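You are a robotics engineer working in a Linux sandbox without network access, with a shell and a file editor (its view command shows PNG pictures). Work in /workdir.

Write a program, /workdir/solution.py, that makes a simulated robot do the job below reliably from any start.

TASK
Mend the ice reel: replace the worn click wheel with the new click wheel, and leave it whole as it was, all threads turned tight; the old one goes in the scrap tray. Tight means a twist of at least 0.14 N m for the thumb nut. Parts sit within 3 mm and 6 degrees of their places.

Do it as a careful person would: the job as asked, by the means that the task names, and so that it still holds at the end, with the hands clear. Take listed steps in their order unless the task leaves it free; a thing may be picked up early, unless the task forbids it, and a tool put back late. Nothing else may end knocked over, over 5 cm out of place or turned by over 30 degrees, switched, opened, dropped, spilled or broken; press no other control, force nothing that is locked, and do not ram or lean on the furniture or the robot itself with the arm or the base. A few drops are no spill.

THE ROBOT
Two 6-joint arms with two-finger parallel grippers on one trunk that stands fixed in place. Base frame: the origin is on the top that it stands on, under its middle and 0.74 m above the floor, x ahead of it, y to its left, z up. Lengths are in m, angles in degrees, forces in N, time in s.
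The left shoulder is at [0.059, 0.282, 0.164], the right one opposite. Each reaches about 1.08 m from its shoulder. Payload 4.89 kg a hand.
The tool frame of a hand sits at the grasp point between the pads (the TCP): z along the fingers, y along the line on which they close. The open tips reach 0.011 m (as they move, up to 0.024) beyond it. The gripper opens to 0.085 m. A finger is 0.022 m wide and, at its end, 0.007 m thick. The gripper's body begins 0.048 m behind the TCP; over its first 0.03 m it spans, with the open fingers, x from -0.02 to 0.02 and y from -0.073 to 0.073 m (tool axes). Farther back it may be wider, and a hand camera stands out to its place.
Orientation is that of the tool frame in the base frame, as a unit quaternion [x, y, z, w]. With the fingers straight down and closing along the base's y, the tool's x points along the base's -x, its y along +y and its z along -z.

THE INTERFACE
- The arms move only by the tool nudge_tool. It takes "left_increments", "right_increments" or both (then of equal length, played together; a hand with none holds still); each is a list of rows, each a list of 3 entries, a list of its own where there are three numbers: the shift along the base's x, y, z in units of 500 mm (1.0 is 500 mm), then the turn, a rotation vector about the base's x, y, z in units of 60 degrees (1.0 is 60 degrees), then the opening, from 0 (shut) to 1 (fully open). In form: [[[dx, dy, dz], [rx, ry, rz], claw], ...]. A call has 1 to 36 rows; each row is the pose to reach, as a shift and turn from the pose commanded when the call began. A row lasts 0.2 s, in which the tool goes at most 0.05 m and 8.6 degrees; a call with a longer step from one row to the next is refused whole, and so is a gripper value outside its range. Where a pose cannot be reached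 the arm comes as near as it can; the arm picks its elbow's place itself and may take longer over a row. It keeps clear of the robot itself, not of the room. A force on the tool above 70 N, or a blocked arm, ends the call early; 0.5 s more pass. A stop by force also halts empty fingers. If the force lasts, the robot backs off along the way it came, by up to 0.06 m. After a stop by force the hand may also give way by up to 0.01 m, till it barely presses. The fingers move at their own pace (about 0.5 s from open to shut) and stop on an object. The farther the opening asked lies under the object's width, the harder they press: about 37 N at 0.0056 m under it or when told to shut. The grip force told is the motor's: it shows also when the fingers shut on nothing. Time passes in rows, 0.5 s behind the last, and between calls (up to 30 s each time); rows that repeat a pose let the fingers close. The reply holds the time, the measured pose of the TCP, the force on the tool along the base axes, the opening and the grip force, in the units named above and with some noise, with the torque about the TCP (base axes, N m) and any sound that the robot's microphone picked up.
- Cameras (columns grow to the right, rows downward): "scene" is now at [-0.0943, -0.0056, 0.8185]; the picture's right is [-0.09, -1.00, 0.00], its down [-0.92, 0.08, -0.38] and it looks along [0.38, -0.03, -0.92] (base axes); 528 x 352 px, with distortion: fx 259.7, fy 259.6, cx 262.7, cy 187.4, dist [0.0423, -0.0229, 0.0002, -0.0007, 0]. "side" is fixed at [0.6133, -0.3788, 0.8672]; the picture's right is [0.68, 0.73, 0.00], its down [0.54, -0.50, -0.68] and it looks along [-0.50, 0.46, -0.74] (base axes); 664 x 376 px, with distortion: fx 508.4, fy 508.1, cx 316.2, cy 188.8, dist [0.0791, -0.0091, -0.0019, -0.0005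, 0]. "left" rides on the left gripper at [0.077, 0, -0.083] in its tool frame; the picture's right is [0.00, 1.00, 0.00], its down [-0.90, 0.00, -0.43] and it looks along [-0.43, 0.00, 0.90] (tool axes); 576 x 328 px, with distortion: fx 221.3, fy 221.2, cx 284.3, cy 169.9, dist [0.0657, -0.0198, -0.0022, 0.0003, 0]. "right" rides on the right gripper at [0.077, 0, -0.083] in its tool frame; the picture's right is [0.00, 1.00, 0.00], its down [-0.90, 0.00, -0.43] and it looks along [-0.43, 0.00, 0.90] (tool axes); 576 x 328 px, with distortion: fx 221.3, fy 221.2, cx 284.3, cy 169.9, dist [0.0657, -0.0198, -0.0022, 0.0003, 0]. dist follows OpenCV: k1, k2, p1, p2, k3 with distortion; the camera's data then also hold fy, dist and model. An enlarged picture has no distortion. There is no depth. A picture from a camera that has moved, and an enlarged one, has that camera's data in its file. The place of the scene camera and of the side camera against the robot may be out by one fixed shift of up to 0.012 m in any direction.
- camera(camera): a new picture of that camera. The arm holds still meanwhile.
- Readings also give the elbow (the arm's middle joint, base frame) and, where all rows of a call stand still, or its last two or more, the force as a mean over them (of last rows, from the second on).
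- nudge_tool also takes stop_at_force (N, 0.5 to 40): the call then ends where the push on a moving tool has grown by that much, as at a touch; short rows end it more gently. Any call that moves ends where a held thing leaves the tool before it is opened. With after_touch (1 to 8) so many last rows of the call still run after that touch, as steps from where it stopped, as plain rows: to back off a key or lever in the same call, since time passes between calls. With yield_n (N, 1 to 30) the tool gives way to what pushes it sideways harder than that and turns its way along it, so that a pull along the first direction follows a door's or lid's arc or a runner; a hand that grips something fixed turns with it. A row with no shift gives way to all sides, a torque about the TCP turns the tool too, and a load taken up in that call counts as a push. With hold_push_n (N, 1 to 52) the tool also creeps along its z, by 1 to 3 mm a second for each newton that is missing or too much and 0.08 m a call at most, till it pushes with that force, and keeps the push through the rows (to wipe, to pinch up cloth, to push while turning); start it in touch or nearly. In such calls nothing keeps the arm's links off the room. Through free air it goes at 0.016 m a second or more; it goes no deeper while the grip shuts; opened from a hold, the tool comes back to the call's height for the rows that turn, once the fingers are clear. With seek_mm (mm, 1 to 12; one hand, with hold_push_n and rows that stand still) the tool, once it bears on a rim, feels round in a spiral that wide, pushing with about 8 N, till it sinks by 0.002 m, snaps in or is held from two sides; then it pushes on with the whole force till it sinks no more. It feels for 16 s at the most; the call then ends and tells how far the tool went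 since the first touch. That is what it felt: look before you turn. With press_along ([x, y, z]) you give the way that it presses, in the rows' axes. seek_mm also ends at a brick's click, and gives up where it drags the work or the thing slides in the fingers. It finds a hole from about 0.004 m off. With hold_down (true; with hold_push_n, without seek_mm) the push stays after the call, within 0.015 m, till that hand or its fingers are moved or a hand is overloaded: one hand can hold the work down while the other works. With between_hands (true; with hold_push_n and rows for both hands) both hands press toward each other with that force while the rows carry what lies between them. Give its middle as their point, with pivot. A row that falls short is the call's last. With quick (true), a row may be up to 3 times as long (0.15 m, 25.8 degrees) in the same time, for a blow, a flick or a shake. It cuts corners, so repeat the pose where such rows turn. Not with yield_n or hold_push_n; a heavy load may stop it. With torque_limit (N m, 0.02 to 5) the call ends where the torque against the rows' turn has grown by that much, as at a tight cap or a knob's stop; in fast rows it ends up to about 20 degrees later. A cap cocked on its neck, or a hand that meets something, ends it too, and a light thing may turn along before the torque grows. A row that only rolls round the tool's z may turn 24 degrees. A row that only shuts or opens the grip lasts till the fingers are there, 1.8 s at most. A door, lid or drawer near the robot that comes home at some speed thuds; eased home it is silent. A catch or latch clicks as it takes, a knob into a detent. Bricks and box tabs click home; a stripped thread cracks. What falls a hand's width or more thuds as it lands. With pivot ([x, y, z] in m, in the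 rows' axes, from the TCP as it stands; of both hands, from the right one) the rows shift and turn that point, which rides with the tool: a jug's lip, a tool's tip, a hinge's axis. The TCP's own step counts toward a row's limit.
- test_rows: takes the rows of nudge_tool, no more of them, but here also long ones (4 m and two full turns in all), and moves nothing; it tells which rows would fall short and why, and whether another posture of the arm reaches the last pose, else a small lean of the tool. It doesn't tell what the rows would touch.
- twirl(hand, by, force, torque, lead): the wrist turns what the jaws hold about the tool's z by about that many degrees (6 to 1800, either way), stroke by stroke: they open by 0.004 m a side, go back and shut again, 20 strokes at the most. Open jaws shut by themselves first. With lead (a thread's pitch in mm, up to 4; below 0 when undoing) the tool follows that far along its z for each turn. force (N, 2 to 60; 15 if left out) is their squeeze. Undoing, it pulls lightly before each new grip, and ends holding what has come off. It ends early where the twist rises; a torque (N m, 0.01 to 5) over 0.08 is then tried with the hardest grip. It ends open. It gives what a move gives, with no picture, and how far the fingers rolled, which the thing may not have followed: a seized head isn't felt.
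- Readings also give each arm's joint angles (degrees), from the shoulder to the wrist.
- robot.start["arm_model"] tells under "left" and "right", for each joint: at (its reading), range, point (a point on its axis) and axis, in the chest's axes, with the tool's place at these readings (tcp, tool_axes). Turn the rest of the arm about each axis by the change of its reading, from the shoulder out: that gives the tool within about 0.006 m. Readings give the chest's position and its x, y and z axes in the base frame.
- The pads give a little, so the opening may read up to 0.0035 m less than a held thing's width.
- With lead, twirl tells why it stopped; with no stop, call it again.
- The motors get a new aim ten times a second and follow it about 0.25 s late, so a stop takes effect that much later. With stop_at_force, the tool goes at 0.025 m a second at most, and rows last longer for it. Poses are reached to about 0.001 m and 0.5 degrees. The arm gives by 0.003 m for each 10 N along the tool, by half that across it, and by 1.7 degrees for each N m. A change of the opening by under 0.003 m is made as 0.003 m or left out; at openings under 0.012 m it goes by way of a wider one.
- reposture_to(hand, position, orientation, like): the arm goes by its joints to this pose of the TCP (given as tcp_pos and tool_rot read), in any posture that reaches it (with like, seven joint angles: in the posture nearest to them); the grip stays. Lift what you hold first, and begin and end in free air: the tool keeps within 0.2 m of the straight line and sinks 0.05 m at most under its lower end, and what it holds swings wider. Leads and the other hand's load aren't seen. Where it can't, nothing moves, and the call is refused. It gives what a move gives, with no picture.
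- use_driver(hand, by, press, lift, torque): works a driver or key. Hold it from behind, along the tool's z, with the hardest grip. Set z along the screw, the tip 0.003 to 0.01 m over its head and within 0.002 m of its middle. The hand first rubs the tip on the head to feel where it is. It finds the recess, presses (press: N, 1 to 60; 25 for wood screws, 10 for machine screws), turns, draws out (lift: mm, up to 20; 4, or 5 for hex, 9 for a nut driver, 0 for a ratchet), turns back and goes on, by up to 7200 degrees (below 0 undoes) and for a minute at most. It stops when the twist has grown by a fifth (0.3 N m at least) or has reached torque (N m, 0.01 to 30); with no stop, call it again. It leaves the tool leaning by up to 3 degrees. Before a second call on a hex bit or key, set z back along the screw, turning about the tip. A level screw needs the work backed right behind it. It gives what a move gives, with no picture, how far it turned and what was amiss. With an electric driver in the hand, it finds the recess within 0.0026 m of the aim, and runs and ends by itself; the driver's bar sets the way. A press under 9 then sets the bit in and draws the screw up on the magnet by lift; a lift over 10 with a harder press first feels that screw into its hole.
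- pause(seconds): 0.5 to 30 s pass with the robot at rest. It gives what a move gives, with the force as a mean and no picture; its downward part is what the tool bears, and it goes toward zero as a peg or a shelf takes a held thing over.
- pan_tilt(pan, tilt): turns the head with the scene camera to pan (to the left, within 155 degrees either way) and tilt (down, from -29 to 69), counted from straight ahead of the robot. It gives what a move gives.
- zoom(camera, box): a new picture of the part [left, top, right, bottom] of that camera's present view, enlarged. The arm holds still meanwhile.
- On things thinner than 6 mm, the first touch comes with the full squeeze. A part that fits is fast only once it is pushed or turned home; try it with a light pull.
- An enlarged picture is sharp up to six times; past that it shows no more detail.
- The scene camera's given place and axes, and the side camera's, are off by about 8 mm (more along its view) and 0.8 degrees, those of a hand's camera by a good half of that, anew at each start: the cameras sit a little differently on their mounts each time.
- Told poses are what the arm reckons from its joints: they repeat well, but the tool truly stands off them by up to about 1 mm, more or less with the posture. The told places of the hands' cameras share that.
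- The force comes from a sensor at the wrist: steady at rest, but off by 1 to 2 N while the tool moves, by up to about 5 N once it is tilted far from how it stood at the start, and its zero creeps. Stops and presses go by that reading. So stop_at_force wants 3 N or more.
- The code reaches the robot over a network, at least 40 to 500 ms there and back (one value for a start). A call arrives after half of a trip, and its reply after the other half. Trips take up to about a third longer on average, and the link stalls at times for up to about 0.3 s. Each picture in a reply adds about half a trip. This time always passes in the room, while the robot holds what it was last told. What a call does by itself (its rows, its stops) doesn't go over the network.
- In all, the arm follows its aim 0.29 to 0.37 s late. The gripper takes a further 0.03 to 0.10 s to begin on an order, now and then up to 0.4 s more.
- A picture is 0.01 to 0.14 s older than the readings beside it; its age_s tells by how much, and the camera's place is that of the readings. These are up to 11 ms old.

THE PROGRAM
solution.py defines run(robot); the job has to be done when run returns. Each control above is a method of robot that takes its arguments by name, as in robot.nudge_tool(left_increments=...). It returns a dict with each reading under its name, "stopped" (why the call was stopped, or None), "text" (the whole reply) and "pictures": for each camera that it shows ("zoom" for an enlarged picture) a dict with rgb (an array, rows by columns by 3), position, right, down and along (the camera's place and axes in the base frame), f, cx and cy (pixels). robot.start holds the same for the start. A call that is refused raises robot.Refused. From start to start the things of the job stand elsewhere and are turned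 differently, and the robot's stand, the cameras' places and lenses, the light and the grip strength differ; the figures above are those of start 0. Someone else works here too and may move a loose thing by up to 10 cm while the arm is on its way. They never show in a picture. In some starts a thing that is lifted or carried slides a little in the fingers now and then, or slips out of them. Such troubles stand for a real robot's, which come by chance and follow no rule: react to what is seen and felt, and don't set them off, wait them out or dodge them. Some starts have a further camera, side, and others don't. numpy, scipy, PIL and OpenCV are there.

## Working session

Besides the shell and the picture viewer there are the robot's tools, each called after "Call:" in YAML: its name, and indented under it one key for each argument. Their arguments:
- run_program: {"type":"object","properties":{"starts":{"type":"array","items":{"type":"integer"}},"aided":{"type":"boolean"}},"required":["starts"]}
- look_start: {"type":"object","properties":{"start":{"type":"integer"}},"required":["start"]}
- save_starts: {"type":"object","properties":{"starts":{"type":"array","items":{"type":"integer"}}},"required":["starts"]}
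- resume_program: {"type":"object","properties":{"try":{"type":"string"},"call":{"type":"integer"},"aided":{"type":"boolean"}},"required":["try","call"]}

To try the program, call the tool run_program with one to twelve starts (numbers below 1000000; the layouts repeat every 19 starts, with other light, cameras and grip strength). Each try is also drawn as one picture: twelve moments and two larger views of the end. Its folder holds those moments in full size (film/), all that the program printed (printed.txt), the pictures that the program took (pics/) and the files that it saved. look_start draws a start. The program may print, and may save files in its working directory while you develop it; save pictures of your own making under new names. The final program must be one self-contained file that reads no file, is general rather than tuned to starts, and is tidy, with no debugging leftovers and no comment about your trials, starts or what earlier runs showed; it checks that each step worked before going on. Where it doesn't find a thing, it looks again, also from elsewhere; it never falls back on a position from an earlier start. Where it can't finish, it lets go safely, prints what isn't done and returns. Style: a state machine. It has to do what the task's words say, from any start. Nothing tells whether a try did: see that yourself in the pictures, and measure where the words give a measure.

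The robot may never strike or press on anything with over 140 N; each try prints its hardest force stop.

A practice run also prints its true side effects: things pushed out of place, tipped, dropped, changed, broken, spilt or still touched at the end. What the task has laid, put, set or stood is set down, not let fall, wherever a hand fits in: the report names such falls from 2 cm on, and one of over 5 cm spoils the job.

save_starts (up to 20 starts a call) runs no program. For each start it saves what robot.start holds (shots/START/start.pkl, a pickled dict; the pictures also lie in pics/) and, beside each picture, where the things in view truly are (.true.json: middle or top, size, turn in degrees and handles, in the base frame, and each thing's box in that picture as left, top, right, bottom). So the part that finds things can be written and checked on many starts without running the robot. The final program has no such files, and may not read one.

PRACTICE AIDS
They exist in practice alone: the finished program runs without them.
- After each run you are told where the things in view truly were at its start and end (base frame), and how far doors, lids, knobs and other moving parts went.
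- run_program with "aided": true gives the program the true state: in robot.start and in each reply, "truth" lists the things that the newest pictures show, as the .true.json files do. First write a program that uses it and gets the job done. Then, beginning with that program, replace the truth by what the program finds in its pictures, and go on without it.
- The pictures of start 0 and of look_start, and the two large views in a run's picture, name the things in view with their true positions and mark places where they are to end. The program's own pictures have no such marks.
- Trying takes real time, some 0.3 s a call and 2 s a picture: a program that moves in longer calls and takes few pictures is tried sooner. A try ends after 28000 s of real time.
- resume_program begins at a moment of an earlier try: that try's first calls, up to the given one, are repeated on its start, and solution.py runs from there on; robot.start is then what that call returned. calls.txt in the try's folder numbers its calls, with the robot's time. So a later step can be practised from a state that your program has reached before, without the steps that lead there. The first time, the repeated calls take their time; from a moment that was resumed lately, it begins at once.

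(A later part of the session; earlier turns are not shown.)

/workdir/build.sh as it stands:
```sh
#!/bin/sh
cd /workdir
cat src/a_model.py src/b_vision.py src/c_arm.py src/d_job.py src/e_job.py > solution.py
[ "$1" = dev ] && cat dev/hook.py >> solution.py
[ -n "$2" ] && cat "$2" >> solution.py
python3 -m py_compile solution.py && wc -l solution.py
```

Call:
run_program:
  starts: [5700,7001,7002,7003,7004,7005,7006,7007,7008,7009,7010,7011]

```text
start 5700: the program ran to its end; ended at 838 s after 231 calls; force stops 0; side effects: none; picture: runs/028_start5700/film.png
truly, at the start (base frame, m): new click wheel middle [0.239, 0.038, 0.005], turned -116.0 degrees; reel spool middle [0.18, 0.07, 0.069], turned -90.0 degrees; drag collar middle [0.18, 0.07, 0.079], turned -90.0 degrees; thumb nut middle [0.18, 0.07, 0.093], turned -90.0 degrees; scrap tray top [0.25, -0.154, 0.004], turned -38.0 degrees; reel leaflet middle [0.504, -0.002, 0.133], turned -91.0 degrees; lake window left casement middle [0.769, 0.019, 0.648], turned to 0.0 degrees (shut 0.0, open 60.0); lake window right casement middle [0.769, 0.431, 0.648], turned to 0.0 degrees (shut 0.0, open 60.0); scrap tray middle [0.25, -0.154, 0.012], turned -38.0 degrees
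truly, at the end (base frame, m): new click wheel middle [0.18, 0.07, 0.047], turned 151.0 degrees; reel spool middle [0.18, 0.07, 0.069], turned -90.0 degrees; drag collar middle [0.18, 0.07, 0.079], turned -97.0 degrees; thumb nut middle [0.18, 0.07, 0.093], turned 13.0 degrees; worn click wheel middle [0.248, -0.158, 0.009], turned -174.0 degrees; scrap tray top [0.25, -0.154, 0.004], turned -38.0 degrees; reel leaflet middle [0.504, -0.002, 0.133], turned -91.0 degrees; lake window left casement middle [0.769, 0.019, 0.648], turned to 0.0 degrees (shut 0.0, open 60.0); lake window right casement middle [0.769, 0.431, 0.648], turned to 0.0 degrees (shut 0.0, open 60.0)
truly, parts that move: lake window left casement turns from 0 (shut) to 60 (open) degrees: 0 at the start, 0 to 0 on the way, 0 at the end; lake window right casement turns from 0 (shut) to 60 (open) degrees: 0 at the start, 0 to 0 on the way, 0 at the end; tackle window right casement turns from 0 (shut) to 60 (open) degrees: 0 at the start, 0 to 0 on the way, 0 at the end
The reel is mended, and its thumb nut is tight with 0.21 N m.

start 7001: the program ran to its end; ended at 844 s after 267 calls; force stops 0; side effects: none; picture: runs/028_start7001/film.png
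truly, at the start (base frame, m): new click wheel middle [0.171, -0.341, 0.005], turned 155.0 degrees; reel spool middle [0.23, -0.08, 0.069], turned -90.0 degrees; drag collar middle [0.23, -0.08, 0.079], turned -90.0 degrees; thumb nut middle [0.23, -0.08, 0.093], turned -90.0 degrees; worn click wheel middle [0.23, -0.08, 0.047], turned -90.0 degrees; scrap tray top [0.322, -0.327, 0.004], turned -74.0 degrees; reel leaflet middle [0.488, 0.025, 0.133], turned -103.0 degrees; lake window left casement middle [0.819, -0.131, 0.648], turned to 0.0 degrees (shut 0.0, open 60.0); scrap tray middle [0.322, -0.327, 0.012], turned -74.0 degrees
truly, at the end (base frame, m): new click wheel middle [0.23, -0.08, 0.047], turned -70.0 degrees; reel spool middle [0.23, -0.08, 0.069], turned -90.0 degrees; drag collar middle [0.23, -0.08, 0.079], turned -103.0 degrees; thumb nut middle [0.23, -0.08, 0.093], turned 5.0 degrees; worn click wheel middle [0.325, -0.323, 0.009], turned -15.0 degrees; scrap tray top [0.322, -0.327, 0.004], turned -74.0 degrees; reel leaflet middle [0.488, 0.025, 0.133], turned -103.0 degrees
truly, parts that move: lake window left casement turns from 0 (shut) to 60 (open) degrees: 0 at the start, 0 to 0 on the way, 0 at the end; tackle window right casement turns from 0 (shut) to 60 (open) degrees: 0 at the start, 0 to 0 on the way, 0 at the end
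The reel is mended, and its thumb nut is tight with 0.21 N m.

start 7002: the program ran to its end; ended at 814 s after 238 calls; force stops 0; side effects: none; picture: runs/028_start7002/film.png
truly, at the start (base frame, m): new click wheel middle [0.468, -0.088, 0.005], turned -36.0 degrees; reel spool middle [0.33, -0.08, 0.069], turned -90.0 degrees; drag collar middle [0.33, -0.08, 0.079], turned -90.0 degrees; thumb nut middle [0.33, -0.08, 0.093], turned -90.0 degrees; scrap tray top [0.397, -0.256, 0.004], turned -35.0 degrees; reel leaflet middle [0.626, -0.152, 0.133], turned -88.0 degrees; scrap tray middle [0.397, -0.256, 0.012], turned -35.0 degrees
truly, at the end (base frame, m): new click wheel middle [0.33, -0.08, 0.047], turned -90.0 degrees; reel spool middle [0.33, -0.08, 0.069], turned -88.0 degrees; drag collar middle [0.33, -0.08, 0.079], turned -90.0 degrees; thumb nut middle [0.33, -0.08, 0.093], turned 13.0 degrees; worn click wheel middle [0.394, -0.252, 0.009], turned -140.0 degrees; scrap tray top [0.397, -0.256, 0.004], turned -35.0 degrees
The reel is mended, and its thumb nut is tight with 0.23 N m.

start 7003: the program ran to its end; ended at 758 s after 227 calls; force stops 0; side effects: none; picture: runs/028_start7003/film.png
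truly, at the start (base frame, m): new click wheel middle [0.276, 0.046, 0.005], turned 38.0 degrees; reel spool middle [0.33, -0.03, 0.069], turned -90.0 degrees; drag collar middle [0.33, -0.03, 0.079], turned -90.0 degrees; thumb nut middle [0.33, -0.03, 0.093], turned -90.0 degrees; scrap tray top [0.32, -0.37, 0.004], turned -90.0 degrees; reel leaflet middle [0.582, 0.006, 0.133], turned -100.0 degrees; scrap tray middle [0.32, -0.37, 0.012], turned -90.0 degrees
truly, at the end (base frame, m): new click wheel middle [0.33, -0.03, 0.047], turned -49.0 degrees; reel spool middle [0.33, -0.03, 0.069], turned -89.0 degrees; drag collar middle [0.33, -0.03, 0.079], turned -89.0 degrees; thumb nut middle [0.33, -0.03, 0.093], turned -1.0 degrees; worn click wheel middle [0.321, -0.366, 0.009], turned -43.0 degrees; scrap tray top [0.32, -0.37, 0.004], turned -90.0 degrees; reel leaflet middle [0.582, 0.006, 0.133], turned -100.0 degrees
truly, parts that move: tackle window right casement turns from 0 (shut) to 60 (open) degrees: 0 at the start, 0 to 0 on the way, 0 at the end
The reel is mended, and its thumb nut is tight with 0.27 N m.

start 7004: the program ran to its end; ended at 881 s after 274 calls; force stops 0; side effects: none; picture: runs/028_start7004/film.png
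truly, at the start (base frame, m): new click wheel middle [0.425, -0.028, 0.005], turned 109.0 degrees; reel spool middle [0.33, -0.03, 0.069], turned -90.0 degrees; drag collar middle [0.33, -0.03, 0.079], turned -90.0 degrees; thumb nut middle [0.33, -0.03, 0.093], turned -90.0 degrees; scrap tray top [0.422, -0.222, 0.004], turned -32.0 degrees; reel leaflet middle [0.664, -0.044, 0.133], turned -89.0 degrees; scrap tray middle [0.422, -0.222, 0.012], turned -32.0 degrees
truly, at the end (base frame, m): new click wheel middle [0.33, -0.03, 0.047], turned 50.0 degrees; reel spool middle [0.33, -0.03, 0.069], turned -86.0 degrees; drag collar middle [0.33, -0.03, 0.079], turned -90.0 degrees; thumb nut middle [0.33, -0.03, 0.093], turned 16.0 degrees; worn click wheel middle [0.418, -0.222, 0.009], turned -167.0 degrees; scrap tray top [0.422, -0.222, 0.004], turned -32.0 degrees; reel leaflet middle [0.664, -0.044, 0.133], turned -89.0 degrees
grasp: the fingers did not shut on the new click wheel
The reel is mended, and its thumb nut is tight with 0.21 N m.

start 7005: the program ran to its end; ended at 797 s after 242 calls; force stops 0; side effects: none; picture: runs/028_start7005/film.png
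truly, at the start (base frame, m): new click wheel middle [0.494, -0.204, 0.005], turned 78.0 degrees; reel spool middle [0.33, 0.02, 0.069], turned -90.0 degrees; drag collar middle [0.33, 0.02, 0.079], turned -90.0 degrees; thumb nut middle [0.33, 0.02, 0.093], turned -90.0 degrees; scrap tray top [0.32, -0.32, 0.004], turned -90.0 degrees; reel leaflet middle [0.555, 0.12, 0.133], turned -73.0 degrees; scrap tray middle [0.32, -0.32, 0.012], turned -90.0 degrees
truly, at the end (base frame, m): reel spool middle [0.33, 0.02, 0.069], turned -89.0 degrees; drag collar middle [0.33, 0.02, 0.079], turned -108.0 degrees; thumb nut middle [0.33, 0.02, 0.093], turned -10.0 degrees; worn click wheel middle [0.318, -0.318, 0.009], turned -75.0 degrees; scrap tray top [0.32, -0.32, 0.004], turned -90.0 degrees; reel leaflet middle [0.555, 0.12, 0.133], turned -73.0 degrees
The reel is mended, and its thumb nut is tight with 0.23 N m.

start 7006: the program ran to its end; ended at 778 s after 235 calls; force stops 0; side effects: none; picture: runs/028_start7006/film.png
truly, at the start (base frame, m): new click wheel middle [0.347, 0.002, 0.005], turned 149.0 degrees; reel spool middle [0.28, 0.02, 0.069], turned -90.0 degrees; drag collar middle [0.28, 0.02, 0.079], turned -90.0 degrees; thumb nut middle [0.28, 0.02, 0.093], turned -90.0 degrees; scrap tray top [0.27, -0.32, 0.004], turned -90.0 degrees; reel leaflet middle [0.534, 0.003, 0.133], turned -96.0 degrees; tackle window right casement middle [0.869, -0.469, 0.648], turned to 0.0 degrees (shut 0.0, open 60.0)
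truly, at the end (base frame, m): new click wheel middle [0.28, 0.02, 0.047], turned 50.0 degrees; reel spool middle [0.28, 0.02, 0.069], turned -88.0 degrees; drag collar middle [0.28, 0.02, 0.079], turned -90.0 degrees; thumb nut middle [0.28, 0.02, 0.093], turned -18.0 degrees; worn click wheel middle [0.273, -0.318, 0.009], turned -44.0 degrees; scrap tray top [0.27, -0.32, 0.004], turned -90.0 degrees; reel leaflet middle [0.534, 0.003, 0.133], turned -96.0 degrees
truly, parts that move: tackle window right casement turns from 0 (shut) to 60 (open) degrees: 0 at the start, 0 to 0 on the way, 0 at the end
The reel is mended, and its thumb nut is tight with 0.21 N m.

start 7007: the program ran to its end; ended at 898 s after 259 calls; force stops 0; side effects: none; picture: runs/028_start7007/film.png
truly, at the start (base frame, m): new click wheel middle [0.311, -0.178, 0.005], turned 151.0 degrees; reel spool middle [0.33, 0.02, 0.069], turned -90.0 degrees; drag collar middle [0.33, 0.02, 0.079], turned -90.0 degrees; thumb nut middle [0.33, 0.02, 0.093], turned -90.0 degrees; scrap tray top [0.32, -0.32, 0.004], turned -90.0 degrees; reel leaflet middle [0.555, -0.027, 0.133], turned -70.0 degrees; scrap tray middle [0.32, -0.32, 0.012], turned -90.0 degrees
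truly, at the end (base frame, m): new click wheel middle [0.33, 0.02, 0.047], turned 110.0 degrees; reel spool middle [0.33, 0.02, 0.069], turned -90.0 degrees; drag collar middle [0.33, 0.02, 0.079], turned -90.0 degrees; thumb nut middle [0.33, 0.02, 0.093], turned -12.0 degrees; worn click wheel middle [0.325, -0.319, 0.009], turned -44.0 degrees; scrap tray top [0.32, -0.32, 0.004], turned -90.0 degrees; reel leaflet middle [0.555, -0.027, 0.133], turned -70.0 degrees
truly, parts that move: tackle window right casement turns from 0 (shut) to 60 (open) degrees: 0 at the start, 0 to 0 on the way, 0 at the end
The reel is mended, and its thumb nut is tight with 0.25 N m.

start 7008: the program ran to its end; ended at 856 s after 253 calls; force stops 0; side effects: none; picture: runs/028_start7008/film.png
truly, at the start (base frame, m): new click wheel middle [0.324, 0.04, 0.005], turned -19.0 degrees; reel spool middle [0.23, 0.02, 0.069], turned -90.0 degrees; drag collar middle [0.23, 0.02, 0.079], turned -90.0 degrees; thumb nut middle [0.23, 0.02, 0.093], turned -90.0 degrees; scrap tray top [0.22, -0.32, 0.004], turned -90.0 degrees; reel leaflet middle [0.474, 0.135, 0.133], turned -92.0 degrees; scrap tray middle [0.22, -0.32, 0.012], turned -90.0 degrees; lake window left casement middle [0.819, -0.031, 0.648], turned to 0.0 degrees (shut 0.0, open 60.0)
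truly, at the end (base frame, m): new click wheel middle [0.23, 0.02, 0.047], turned -70.0 degrees; reel spool middle [0.23, 0.02, 0.069], turned -89.0 degrees; drag collar middle [0.23, 0.02, 0.079], turned -90.0 degrees; thumb nut middle [0.23, 0.02, 0.093], turned 12.0 degrees; worn click wheel middle [0.224, -0.319, 0.009], turned -44.0 degrees; scrap tray top [0.22, -0.32, 0.004], turned -90.0 degrees; reel leaflet middle [0.474, 0.135, 0.133], turned -92.0 degrees
truly, parts that move: lake window left casement turns from 0 (shut) to 60 (open) degrees: 0 at the start, 0 to 0 on the way, 0 at the end; tackle window right casement turns from 0 (shut) to 60 (open) degrees: 0 at the start, 0 to 0 on the way, 0 at the end
The reel is mended, and its thumb nut is tight with 0.21 N m.

start 7009: the program ran to its end; ended at 815 s after 242 calls; force stops 0; side effects: none; picture: runs/028_start7009/film.png
truly, at the start (base frame, m): new click wheel middle [0.232, -0.131, 0.005], turned 70.0 degrees; reel spool middle [0.33, 0.02, 0.069], turned -90.0 degrees; drag collar middle [0.33, 0.02, 0.079], turned -90.0 degrees; thumb nut middle [0.33, 0.02, 0.093], turned -90.0 degrees; scrap tray top [0.32, -0.32, 0.004], turned -90.0 degrees; reel leaflet middle [0.623, -0.09, 0.133], turned -83.0 degrees; tackle window right casement middle [0.919, -0.469, 0.648], turned to 0.0 degrees (shut 0.0, open 60.0)
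truly, at the end (base frame, m): new click wheel middle [0.33, 0.02, 0.047], turned 30.0 degrees; reel spool middle [0.33, 0.02, 0.069], turned -88.0 degrees; drag collar middle [0.33, 0.02, 0.079], turned -90.0 degrees; thumb nut middle [0.33, 0.02, 0.093], turned -12.0 degrees; worn click wheel middle [0.322, -0.319, 0.009], turned -45.0 degrees; scrap tray top [0.32, -0.32, 0.004], turned -90.0 degrees
truly, parts that move: tackle window right casement turns from 0 (shut) to 60 (open) degrees: 0 at the start, 0 to 0 on the way, 0 at the end
The reel is mended, and its thumb nut is tight with 0.25 N m.

start 7010: the program ran to its end; ended at 814 s after 254 calls; force stops 0; side effects: none; picture: runs/028_start7010/film.png
truly, at the start (base frame, m): new click wheel middle [0.419, 0.026, 0.005], turned -151.0 degrees; reel spool middle [0.28, -0.03, 0.069], turned -90.0 degrees; drag collar middle [0.28, -0.03, 0.079], turned -90.0 degrees; thumb nut middle [0.28, -0.03, 0.093], turned -90.0 degrees; scrap tray top [0.363, -0.094, 0.004], turned -86.0 degrees; reel leaflet middle [0.587, -0.084, 0.133], turned -95.0 degrees; scrap tray middle [0.363, -0.094, 0.012], turned -86.0 degrees
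truly, at the end (base frame, m): new click wheel middle [0.28, -0.03, 0.047], turned 130.0 degrees; reel spool middle [0.28, -0.03, 0.069], turned -88.0 degrees; drag collar middle [0.28, -0.03, 0.079], turned -90.0 degrees; thumb nut middle [0.28, -0.03, 0.093], turned 13.0 degrees; worn click wheel middle [0.366, -0.095, 0.009], turned -44.0 degrees; scrap tray top [0.363, -0.094, 0.004], turned -86.0 degrees; reel leaflet middle [0.587, -0.084, 0.133], turned -95.0 degrees
grasp: the fingers did not shut on the new click wheel
The reel is mended, and its thumb nut is tight with 0.21 N m.

start 7011: the program ran to its end; ended at 814 s after 259 calls; force stops 0; side effects: none; picture: runs/028_start7011/film.png
truly, at the start (base frame, m): new click wheel middle [0.239, 0.038, 0.005], turned -116.0 degrees; reel spool middle [0.18, 0.07, 0.069], turned -90.0 degrees; drag collar middle [0.18, 0.07, 0.079], turned -90.0 degrees; thumb nut middle [0.18, 0.07, 0.093], turned -90.0 degrees; scrap tray top [0.25, -0.154, 0.004], turned -38.0 degrees; reel leaflet middle [0.504, -0.002, 0.133], turned -91.0 degrees; tackle window right casement middle [0.769, -0.419, 0.648], turned to 0.0 degrees (shut 0.0, open 60.0); lake window left casement middle [0.769, 0.019, 0.648], turned to 0.0 degrees (shut 0.0, open 60.0); lake window right casement middle [0.77, 0.431, 0.648], turned to 0.0 degrees (shut 0.0, open 60.0)
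truly, at the end (base frame, m): new click wheel middle [0.18, 0.07, 0.047], turned 150.0 degrees; reel spool middle [0.18, 0.07, 0.069], turned -87.0 degrees; drag collar middle [0.18, 0.07, 0.079], turned -90.0 degrees; thumb nut middle [0.18, 0.07, 0.093], turned 11.0 degrees; worn click wheel middle [0.248, -0.158, 0.009], turned -173.0 degrees; scrap tray top [0.25, -0.154, 0.004], turned -38.0 degrees; reel leaflet middle [0.504, -0.002, 0.133], turned -91.0 degrees; lake window left casement middle [0.769, 0.019, 0.648], turned to 0.0 degrees (shut 0.0, open 60.0); lake window right casement middle [0.77, 0.431, 0.648], turned to 0.0 degrees (shut 0.0, open 60.0)
truly, parts that move: tackle window right casement turns from 0 (shut) to 60 (open) degrees: 0 at the start, 0 to 0 on the way, 0 at the end; lake window left casement turns from 0 (shut) to 60 (open) degrees: 0 at the start, 0 to 0 on the way, 0 at the end; lake window right casement turns from 0 (shut) to 60 (open) degrees: 0 at the start, 0 to 0 on the way, 0 at the end
The reel is mended, and its thumb nut is tight with 0.21 N m.
```

```bash
cd /workdir && cp solution.py dev/solution_v5.py && rm -rf dev/src_v5 && cp -r src dev/src_v5 && ls runs/028_start7005/film | tail -4; ls runs/028_start7005/pics | tail -6
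```

```text
08_441s.png
09_517s.png
10_696s.png
11_797s.png
269_zoom.json
269_zoom.png
274_left.json
274_left.png
275_zoom.json
275_zoom.png
```

View /workdir/runs/028_start7005/film.png

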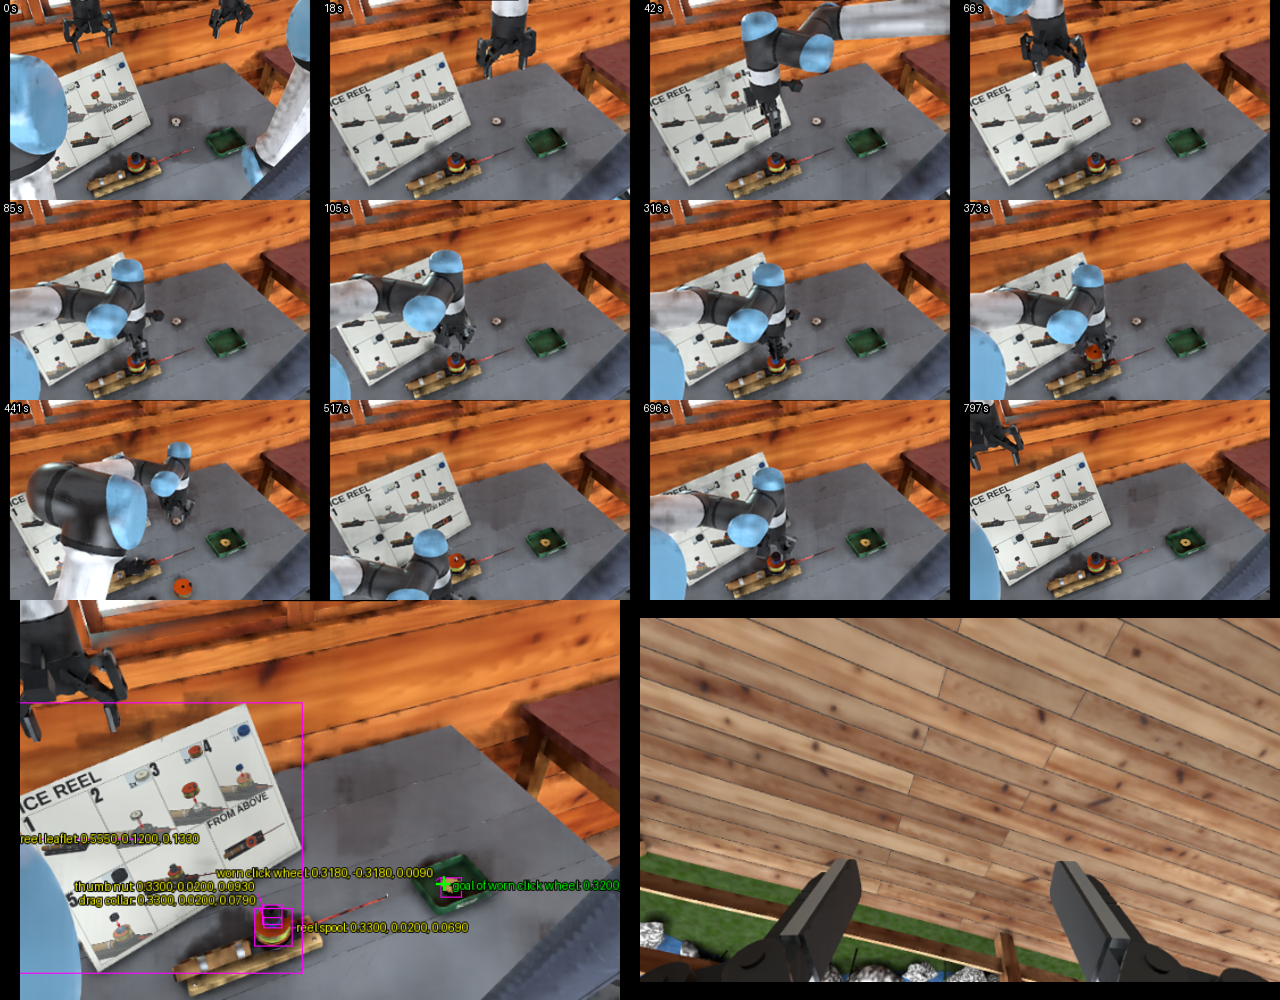

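```bash
cd /workdir && ./build.sh dev dev/chaos6.py
```

```text
2007 solution.py
```

Call:
run_program:
  starts: [6100,6102,6104,6116,1163,1171]
  aided: true

```text
start 6100: the program ran to its end; ended at 1187 s after 423 calls; force stops 0; side effects: none; picture: runs/029_start6100/film.png
truly, at the start (base frame, m): new click wheel middle [0.354, -0.392, 0.005], turned -69.0 degrees; reel spool middle [0.23, -0.08, 0.069], turned -90.0 degrees; drag collar middle [0.23, -0.08, 0.079], turned -90.0 degrees; thumb nut middle [0.23, -0.08, 0.093], turned -90.0 degrees; scrap tray top [0.241, -0.23, 0.004], turned 37.0 degrees; reel leaflet middle [0.551, -0.191, 0.133], turned -89.0 degrees; scrap tray middle [0.241, -0.23, 0.012], turned 37.0 degrees
truly, at the end (base frame, m): new click wheel middle [0.23, -0.08, 0.047], turned -96.0 degrees; reel spool middle [0.23, -0.08, 0.069], turned -87.0 degrees; drag collar middle [0.23, -0.08, 0.079], turned -102.0 degrees; thumb nut middle [0.23, -0.08, 0.093], turned 42.0 degrees; worn click wheel middle [0.256, -0.22, 0.009], turned -23.0 degrees; scrap tray top [0.241, -0.23, 0.004], turned 37.0 degrees
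truly, parts that move: lake window left casement turns from 0 (shut) to 60 (open) degrees: 0 at the start, 0 to 0 on the way, 0 at the end
CHAOS upset thumb nut x2 at [ 0.3656 -0.1499  0.    ] yaw -80
start_thread: the thumb nut does not take its thread
The thumb nut does not take its thread, and is tried the other way up.
The reel is mended, and its thumb nut is tight with 0.22 N m.

start 6102: the program ran to its end; ended at 1076 s after 368 calls; force stops 0; side effects: none; picture: runs/029_start6102/film.png
truly, at the start (base frame, m): new click wheel middle [0.261, -0.237, 0.005], turned 33.0 degrees; reel spool middle [0.33, -0.03, 0.069], turned -90.0 degrees; drag collar middle [0.33, -0.03, 0.079], turned -90.0 degrees; thumb nut middle [0.33, -0.03, 0.093], turned -90.0 degrees; scrap tray top [0.32, -0.37, 0.004], turned -90.0 degrees; reel leaflet middle [0.595, -0.143, 0.133], turned -84.0 degrees; scrap tray middle [0.32, -0.37, 0.012], turned -90.0 degrees
truly, at the end (base frame, m): new click wheel middle [0.33, -0.03, 0.047], turned -14.0 degrees; reel spool middle [0.33, -0.03, 0.069], turned -91.0 degrees; drag collar middle [0.33, -0.03, 0.079], turned 127.0 degrees; thumb nut middle [0.33, -0.03, 0.093], turned 101.0 degrees; worn click wheel middle [0.323, -0.37, 0.009], turned -46.0 degrees; scrap tray top [0.32, -0.37, 0.004], turned -90.0 degrees
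CHAOS upset thumb nut x2 at [0.2301 0.0746 0.    ] yaw -120
start_thread: the thumb nut does not take its thread
The thumb nut does not take its thread, and is tried the other way up.
The reel is mended, and its thumb nut is tight with 0.24 N m.

start 6104: the program ran to its end; ended at 928 s after 345 calls; force stops 0; side effects: none; picture: runs/029_start6104/film.png
truly, at the start (base frame, m): new click wheel middle [0.346, -0.246, 0.005], turned 142.0 degrees; reel spool middle [0.28, -0.13, 0.069], turned -90.0 degrees; drag collar middle [0.28, -0.13, 0.079], turned -90.0 degrees; thumb nut middle [0.28, -0.13, 0.093], turned -90.0 degrees; scrap tray top [0.27, -0.47, 0.004], turned -90.0 degrees; reel leaflet middle [0.507, -0.087, 0.133], turned -90.0 degrees; scrap tray middle [0.27, -0.47, 0.012], turned -90.0 degrees
truly, at the end (base frame, m): new click wheel middle [0.28, -0.13, 0.047], turned 91.0 degrees; reel spool middle [0.28, -0.13, 0.069], turned -91.0 degrees; drag collar middle [0.28, -0.13, 0.079], turned -90.0 degrees; thumb nut middle [0.28, -0.13, 0.093], turned -70.0 degrees; worn click wheel middle [0.27, -0.454, 0.009], turned -90.0 degrees; scrap tray top [0.27, -0.47, 0.004], turned -90.0 degrees; reel leaflet middle [0.512, -0.086, 0.133], turned -91.0 degrees
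CHAOS upset thumb nut x1 at [0.2749 0.1205 0.    ] yaw -0
The reel is mended, and its thumb nut is tight with 0.22 N m.

start 6116: the program ran to its end; ended at 1044 s after 369 calls; force stops 0; side effects: none; picture: runs/029_start6116/film.png
truly, at the start (base frame, m): new click wheel middle [0.232, -0.131, 0.005], turned 70.0 degrees; reel spool middle [0.33, 0.02, 0.069], turned -90.0 degrees; drag collar middle [0.33, 0.02, 0.079], turned -90.0 degrees; thumb nut middle [0.33, 0.02, 0.093], turned -90.0 degrees; scrap tray top [0.32, -0.32, 0.004], turned -90.0 degrees; reel leaflet middle [0.623, -0.09, 0.133], turned -83.0 degrees; scrap tray middle [0.32, -0.32, 0.012], turned -90.0 degrees
truly, at the end (base frame, m): new click wheel middle [0.33, 0.02, 0.047], turned 26.0 degrees; reel spool middle [0.33, 0.02, 0.069], turned -89.0 degrees; drag collar middle [0.33, 0.02, 0.079], turned -171.0 degrees; thumb nut middle [0.33, 0.02, 0.093], turned -18.0 degrees; worn click wheel middle [0.323, -0.319, 0.009], turned -44.0 degrees; scrap tray top [0.32, -0.32, 0.004], turned -90.0 degrees
CHAOS upset thumb nut x1 at [ 0.4406 -0.0602  0.    ] yaw -80
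The thumb nut does not take its thread, and is tried the other way up.
The reel is mended, and its thumb nut is tight with 0.24 N m.

start 1163: the program ran to its end; ended at 1818 s after 485 calls; force stops 0; side effects: none; picture: runs/029_start1163/film.png
truly, at the start (base frame, m): new click wheel middle [0.302, -0.257, 0.005], turned 125.0 degrees; reel spool middle [0.23, 0.02, 0.069], turned -90.0 degrees; drag collar middle [0.23, 0.02, 0.079], turned -90.0 degrees; thumb nut middle [0.23, 0.02, 0.093], turned -90.0 degrees; scrap tray top [0.345, -0.039, 0.004], turned 100.0 degrees; reel leaflet middle [0.545, 0.045, 0.133], turned -88.0 degrees; scrap tray middle [0.345, -0.039, 0.012], turned 100.0 degrees
truly, at the end (base frame, m): new click wheel middle [0.23, 0.02, 0.047], turned 39.0 degrees; reel spool middle [0.23, 0.02, 0.069], turned -88.0 degrees; drag collar middle [0.23, 0.02, 0.079], turned -151.0 degrees; thumb nut middle [0.23, 0.02, 0.093], turned 164.0 degrees; worn click wheel middle [0.346, -0.039, 0.009], turned -34.0 degrees; scrap tray top [0.345, -0.039, 0.004], turned 100.0 degrees; reel leaflet middle [0.545, 0.045, 0.133], turned -88.0 degrees
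CHAOS upset thumb nut x2 at [0.3355 0.1491 0.    ] yaw -80
start_thread: the thumb nut does not take its thread
The thumb nut does not take its thread, and is tried the other way up.
The reel is mended, and its thumb nut is tight with 0.25 N m.

start 1171: the program ran to its end; ended at 2652 s after 585 calls; force stops 2, the hardest at 70 N; side effects: none; picture: runs/029_start1171/film.png
truly, at the start (base frame, m): new click wheel middle [0.425, -0.028, 0.005], turned 109.0 degrees; reel spool middle [0.33, -0.03, 0.069], turned -90.0 degrees; drag collar middle [0.33, -0.03, 0.079], turned -90.0 degrees; thumb nut middle [0.33, -0.03, 0.093], turned -90.0 degrees; scrap tray top [0.422, -0.222, 0.004], turned -32.0 degrees; reel leaflet middle [0.664, -0.044, 0.133], turned -89.0 degrees; scrap tray middle [0.422, -0.222, 0.012], turned -32.0 degrees
truly, at the end (base frame, m): new click wheel middle [0.33, -0.03, 0.047], turned 100.0 degrees; reel spool middle [0.33, -0.03, 0.069], turned -90.0 degrees; drag collar middle [0.33, -0.03, 0.079], turned 110.0 degrees; thumb nut middle [0.33, -0.03, 0.093], turned -76.0 degrees; worn click wheel middle [0.422, -0.225, 0.009], turned -166.0 degrees; scrap tray top [0.422, -0.222, 0.004], turned -32.0 degrees; reel leaflet middle [0.664, -0.044, 0.133], turned -89.0 degrees
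CHAOS upset thumb nut x2 at [ 0.23   -0.0896  0.    ] yaw -60
start_thread: the thumb nut does not take its thread
The thumb nut does not take its thread, and is tried the other way up.
The reel is mended, and its thumb nut is tight with 0.21 N m.
```

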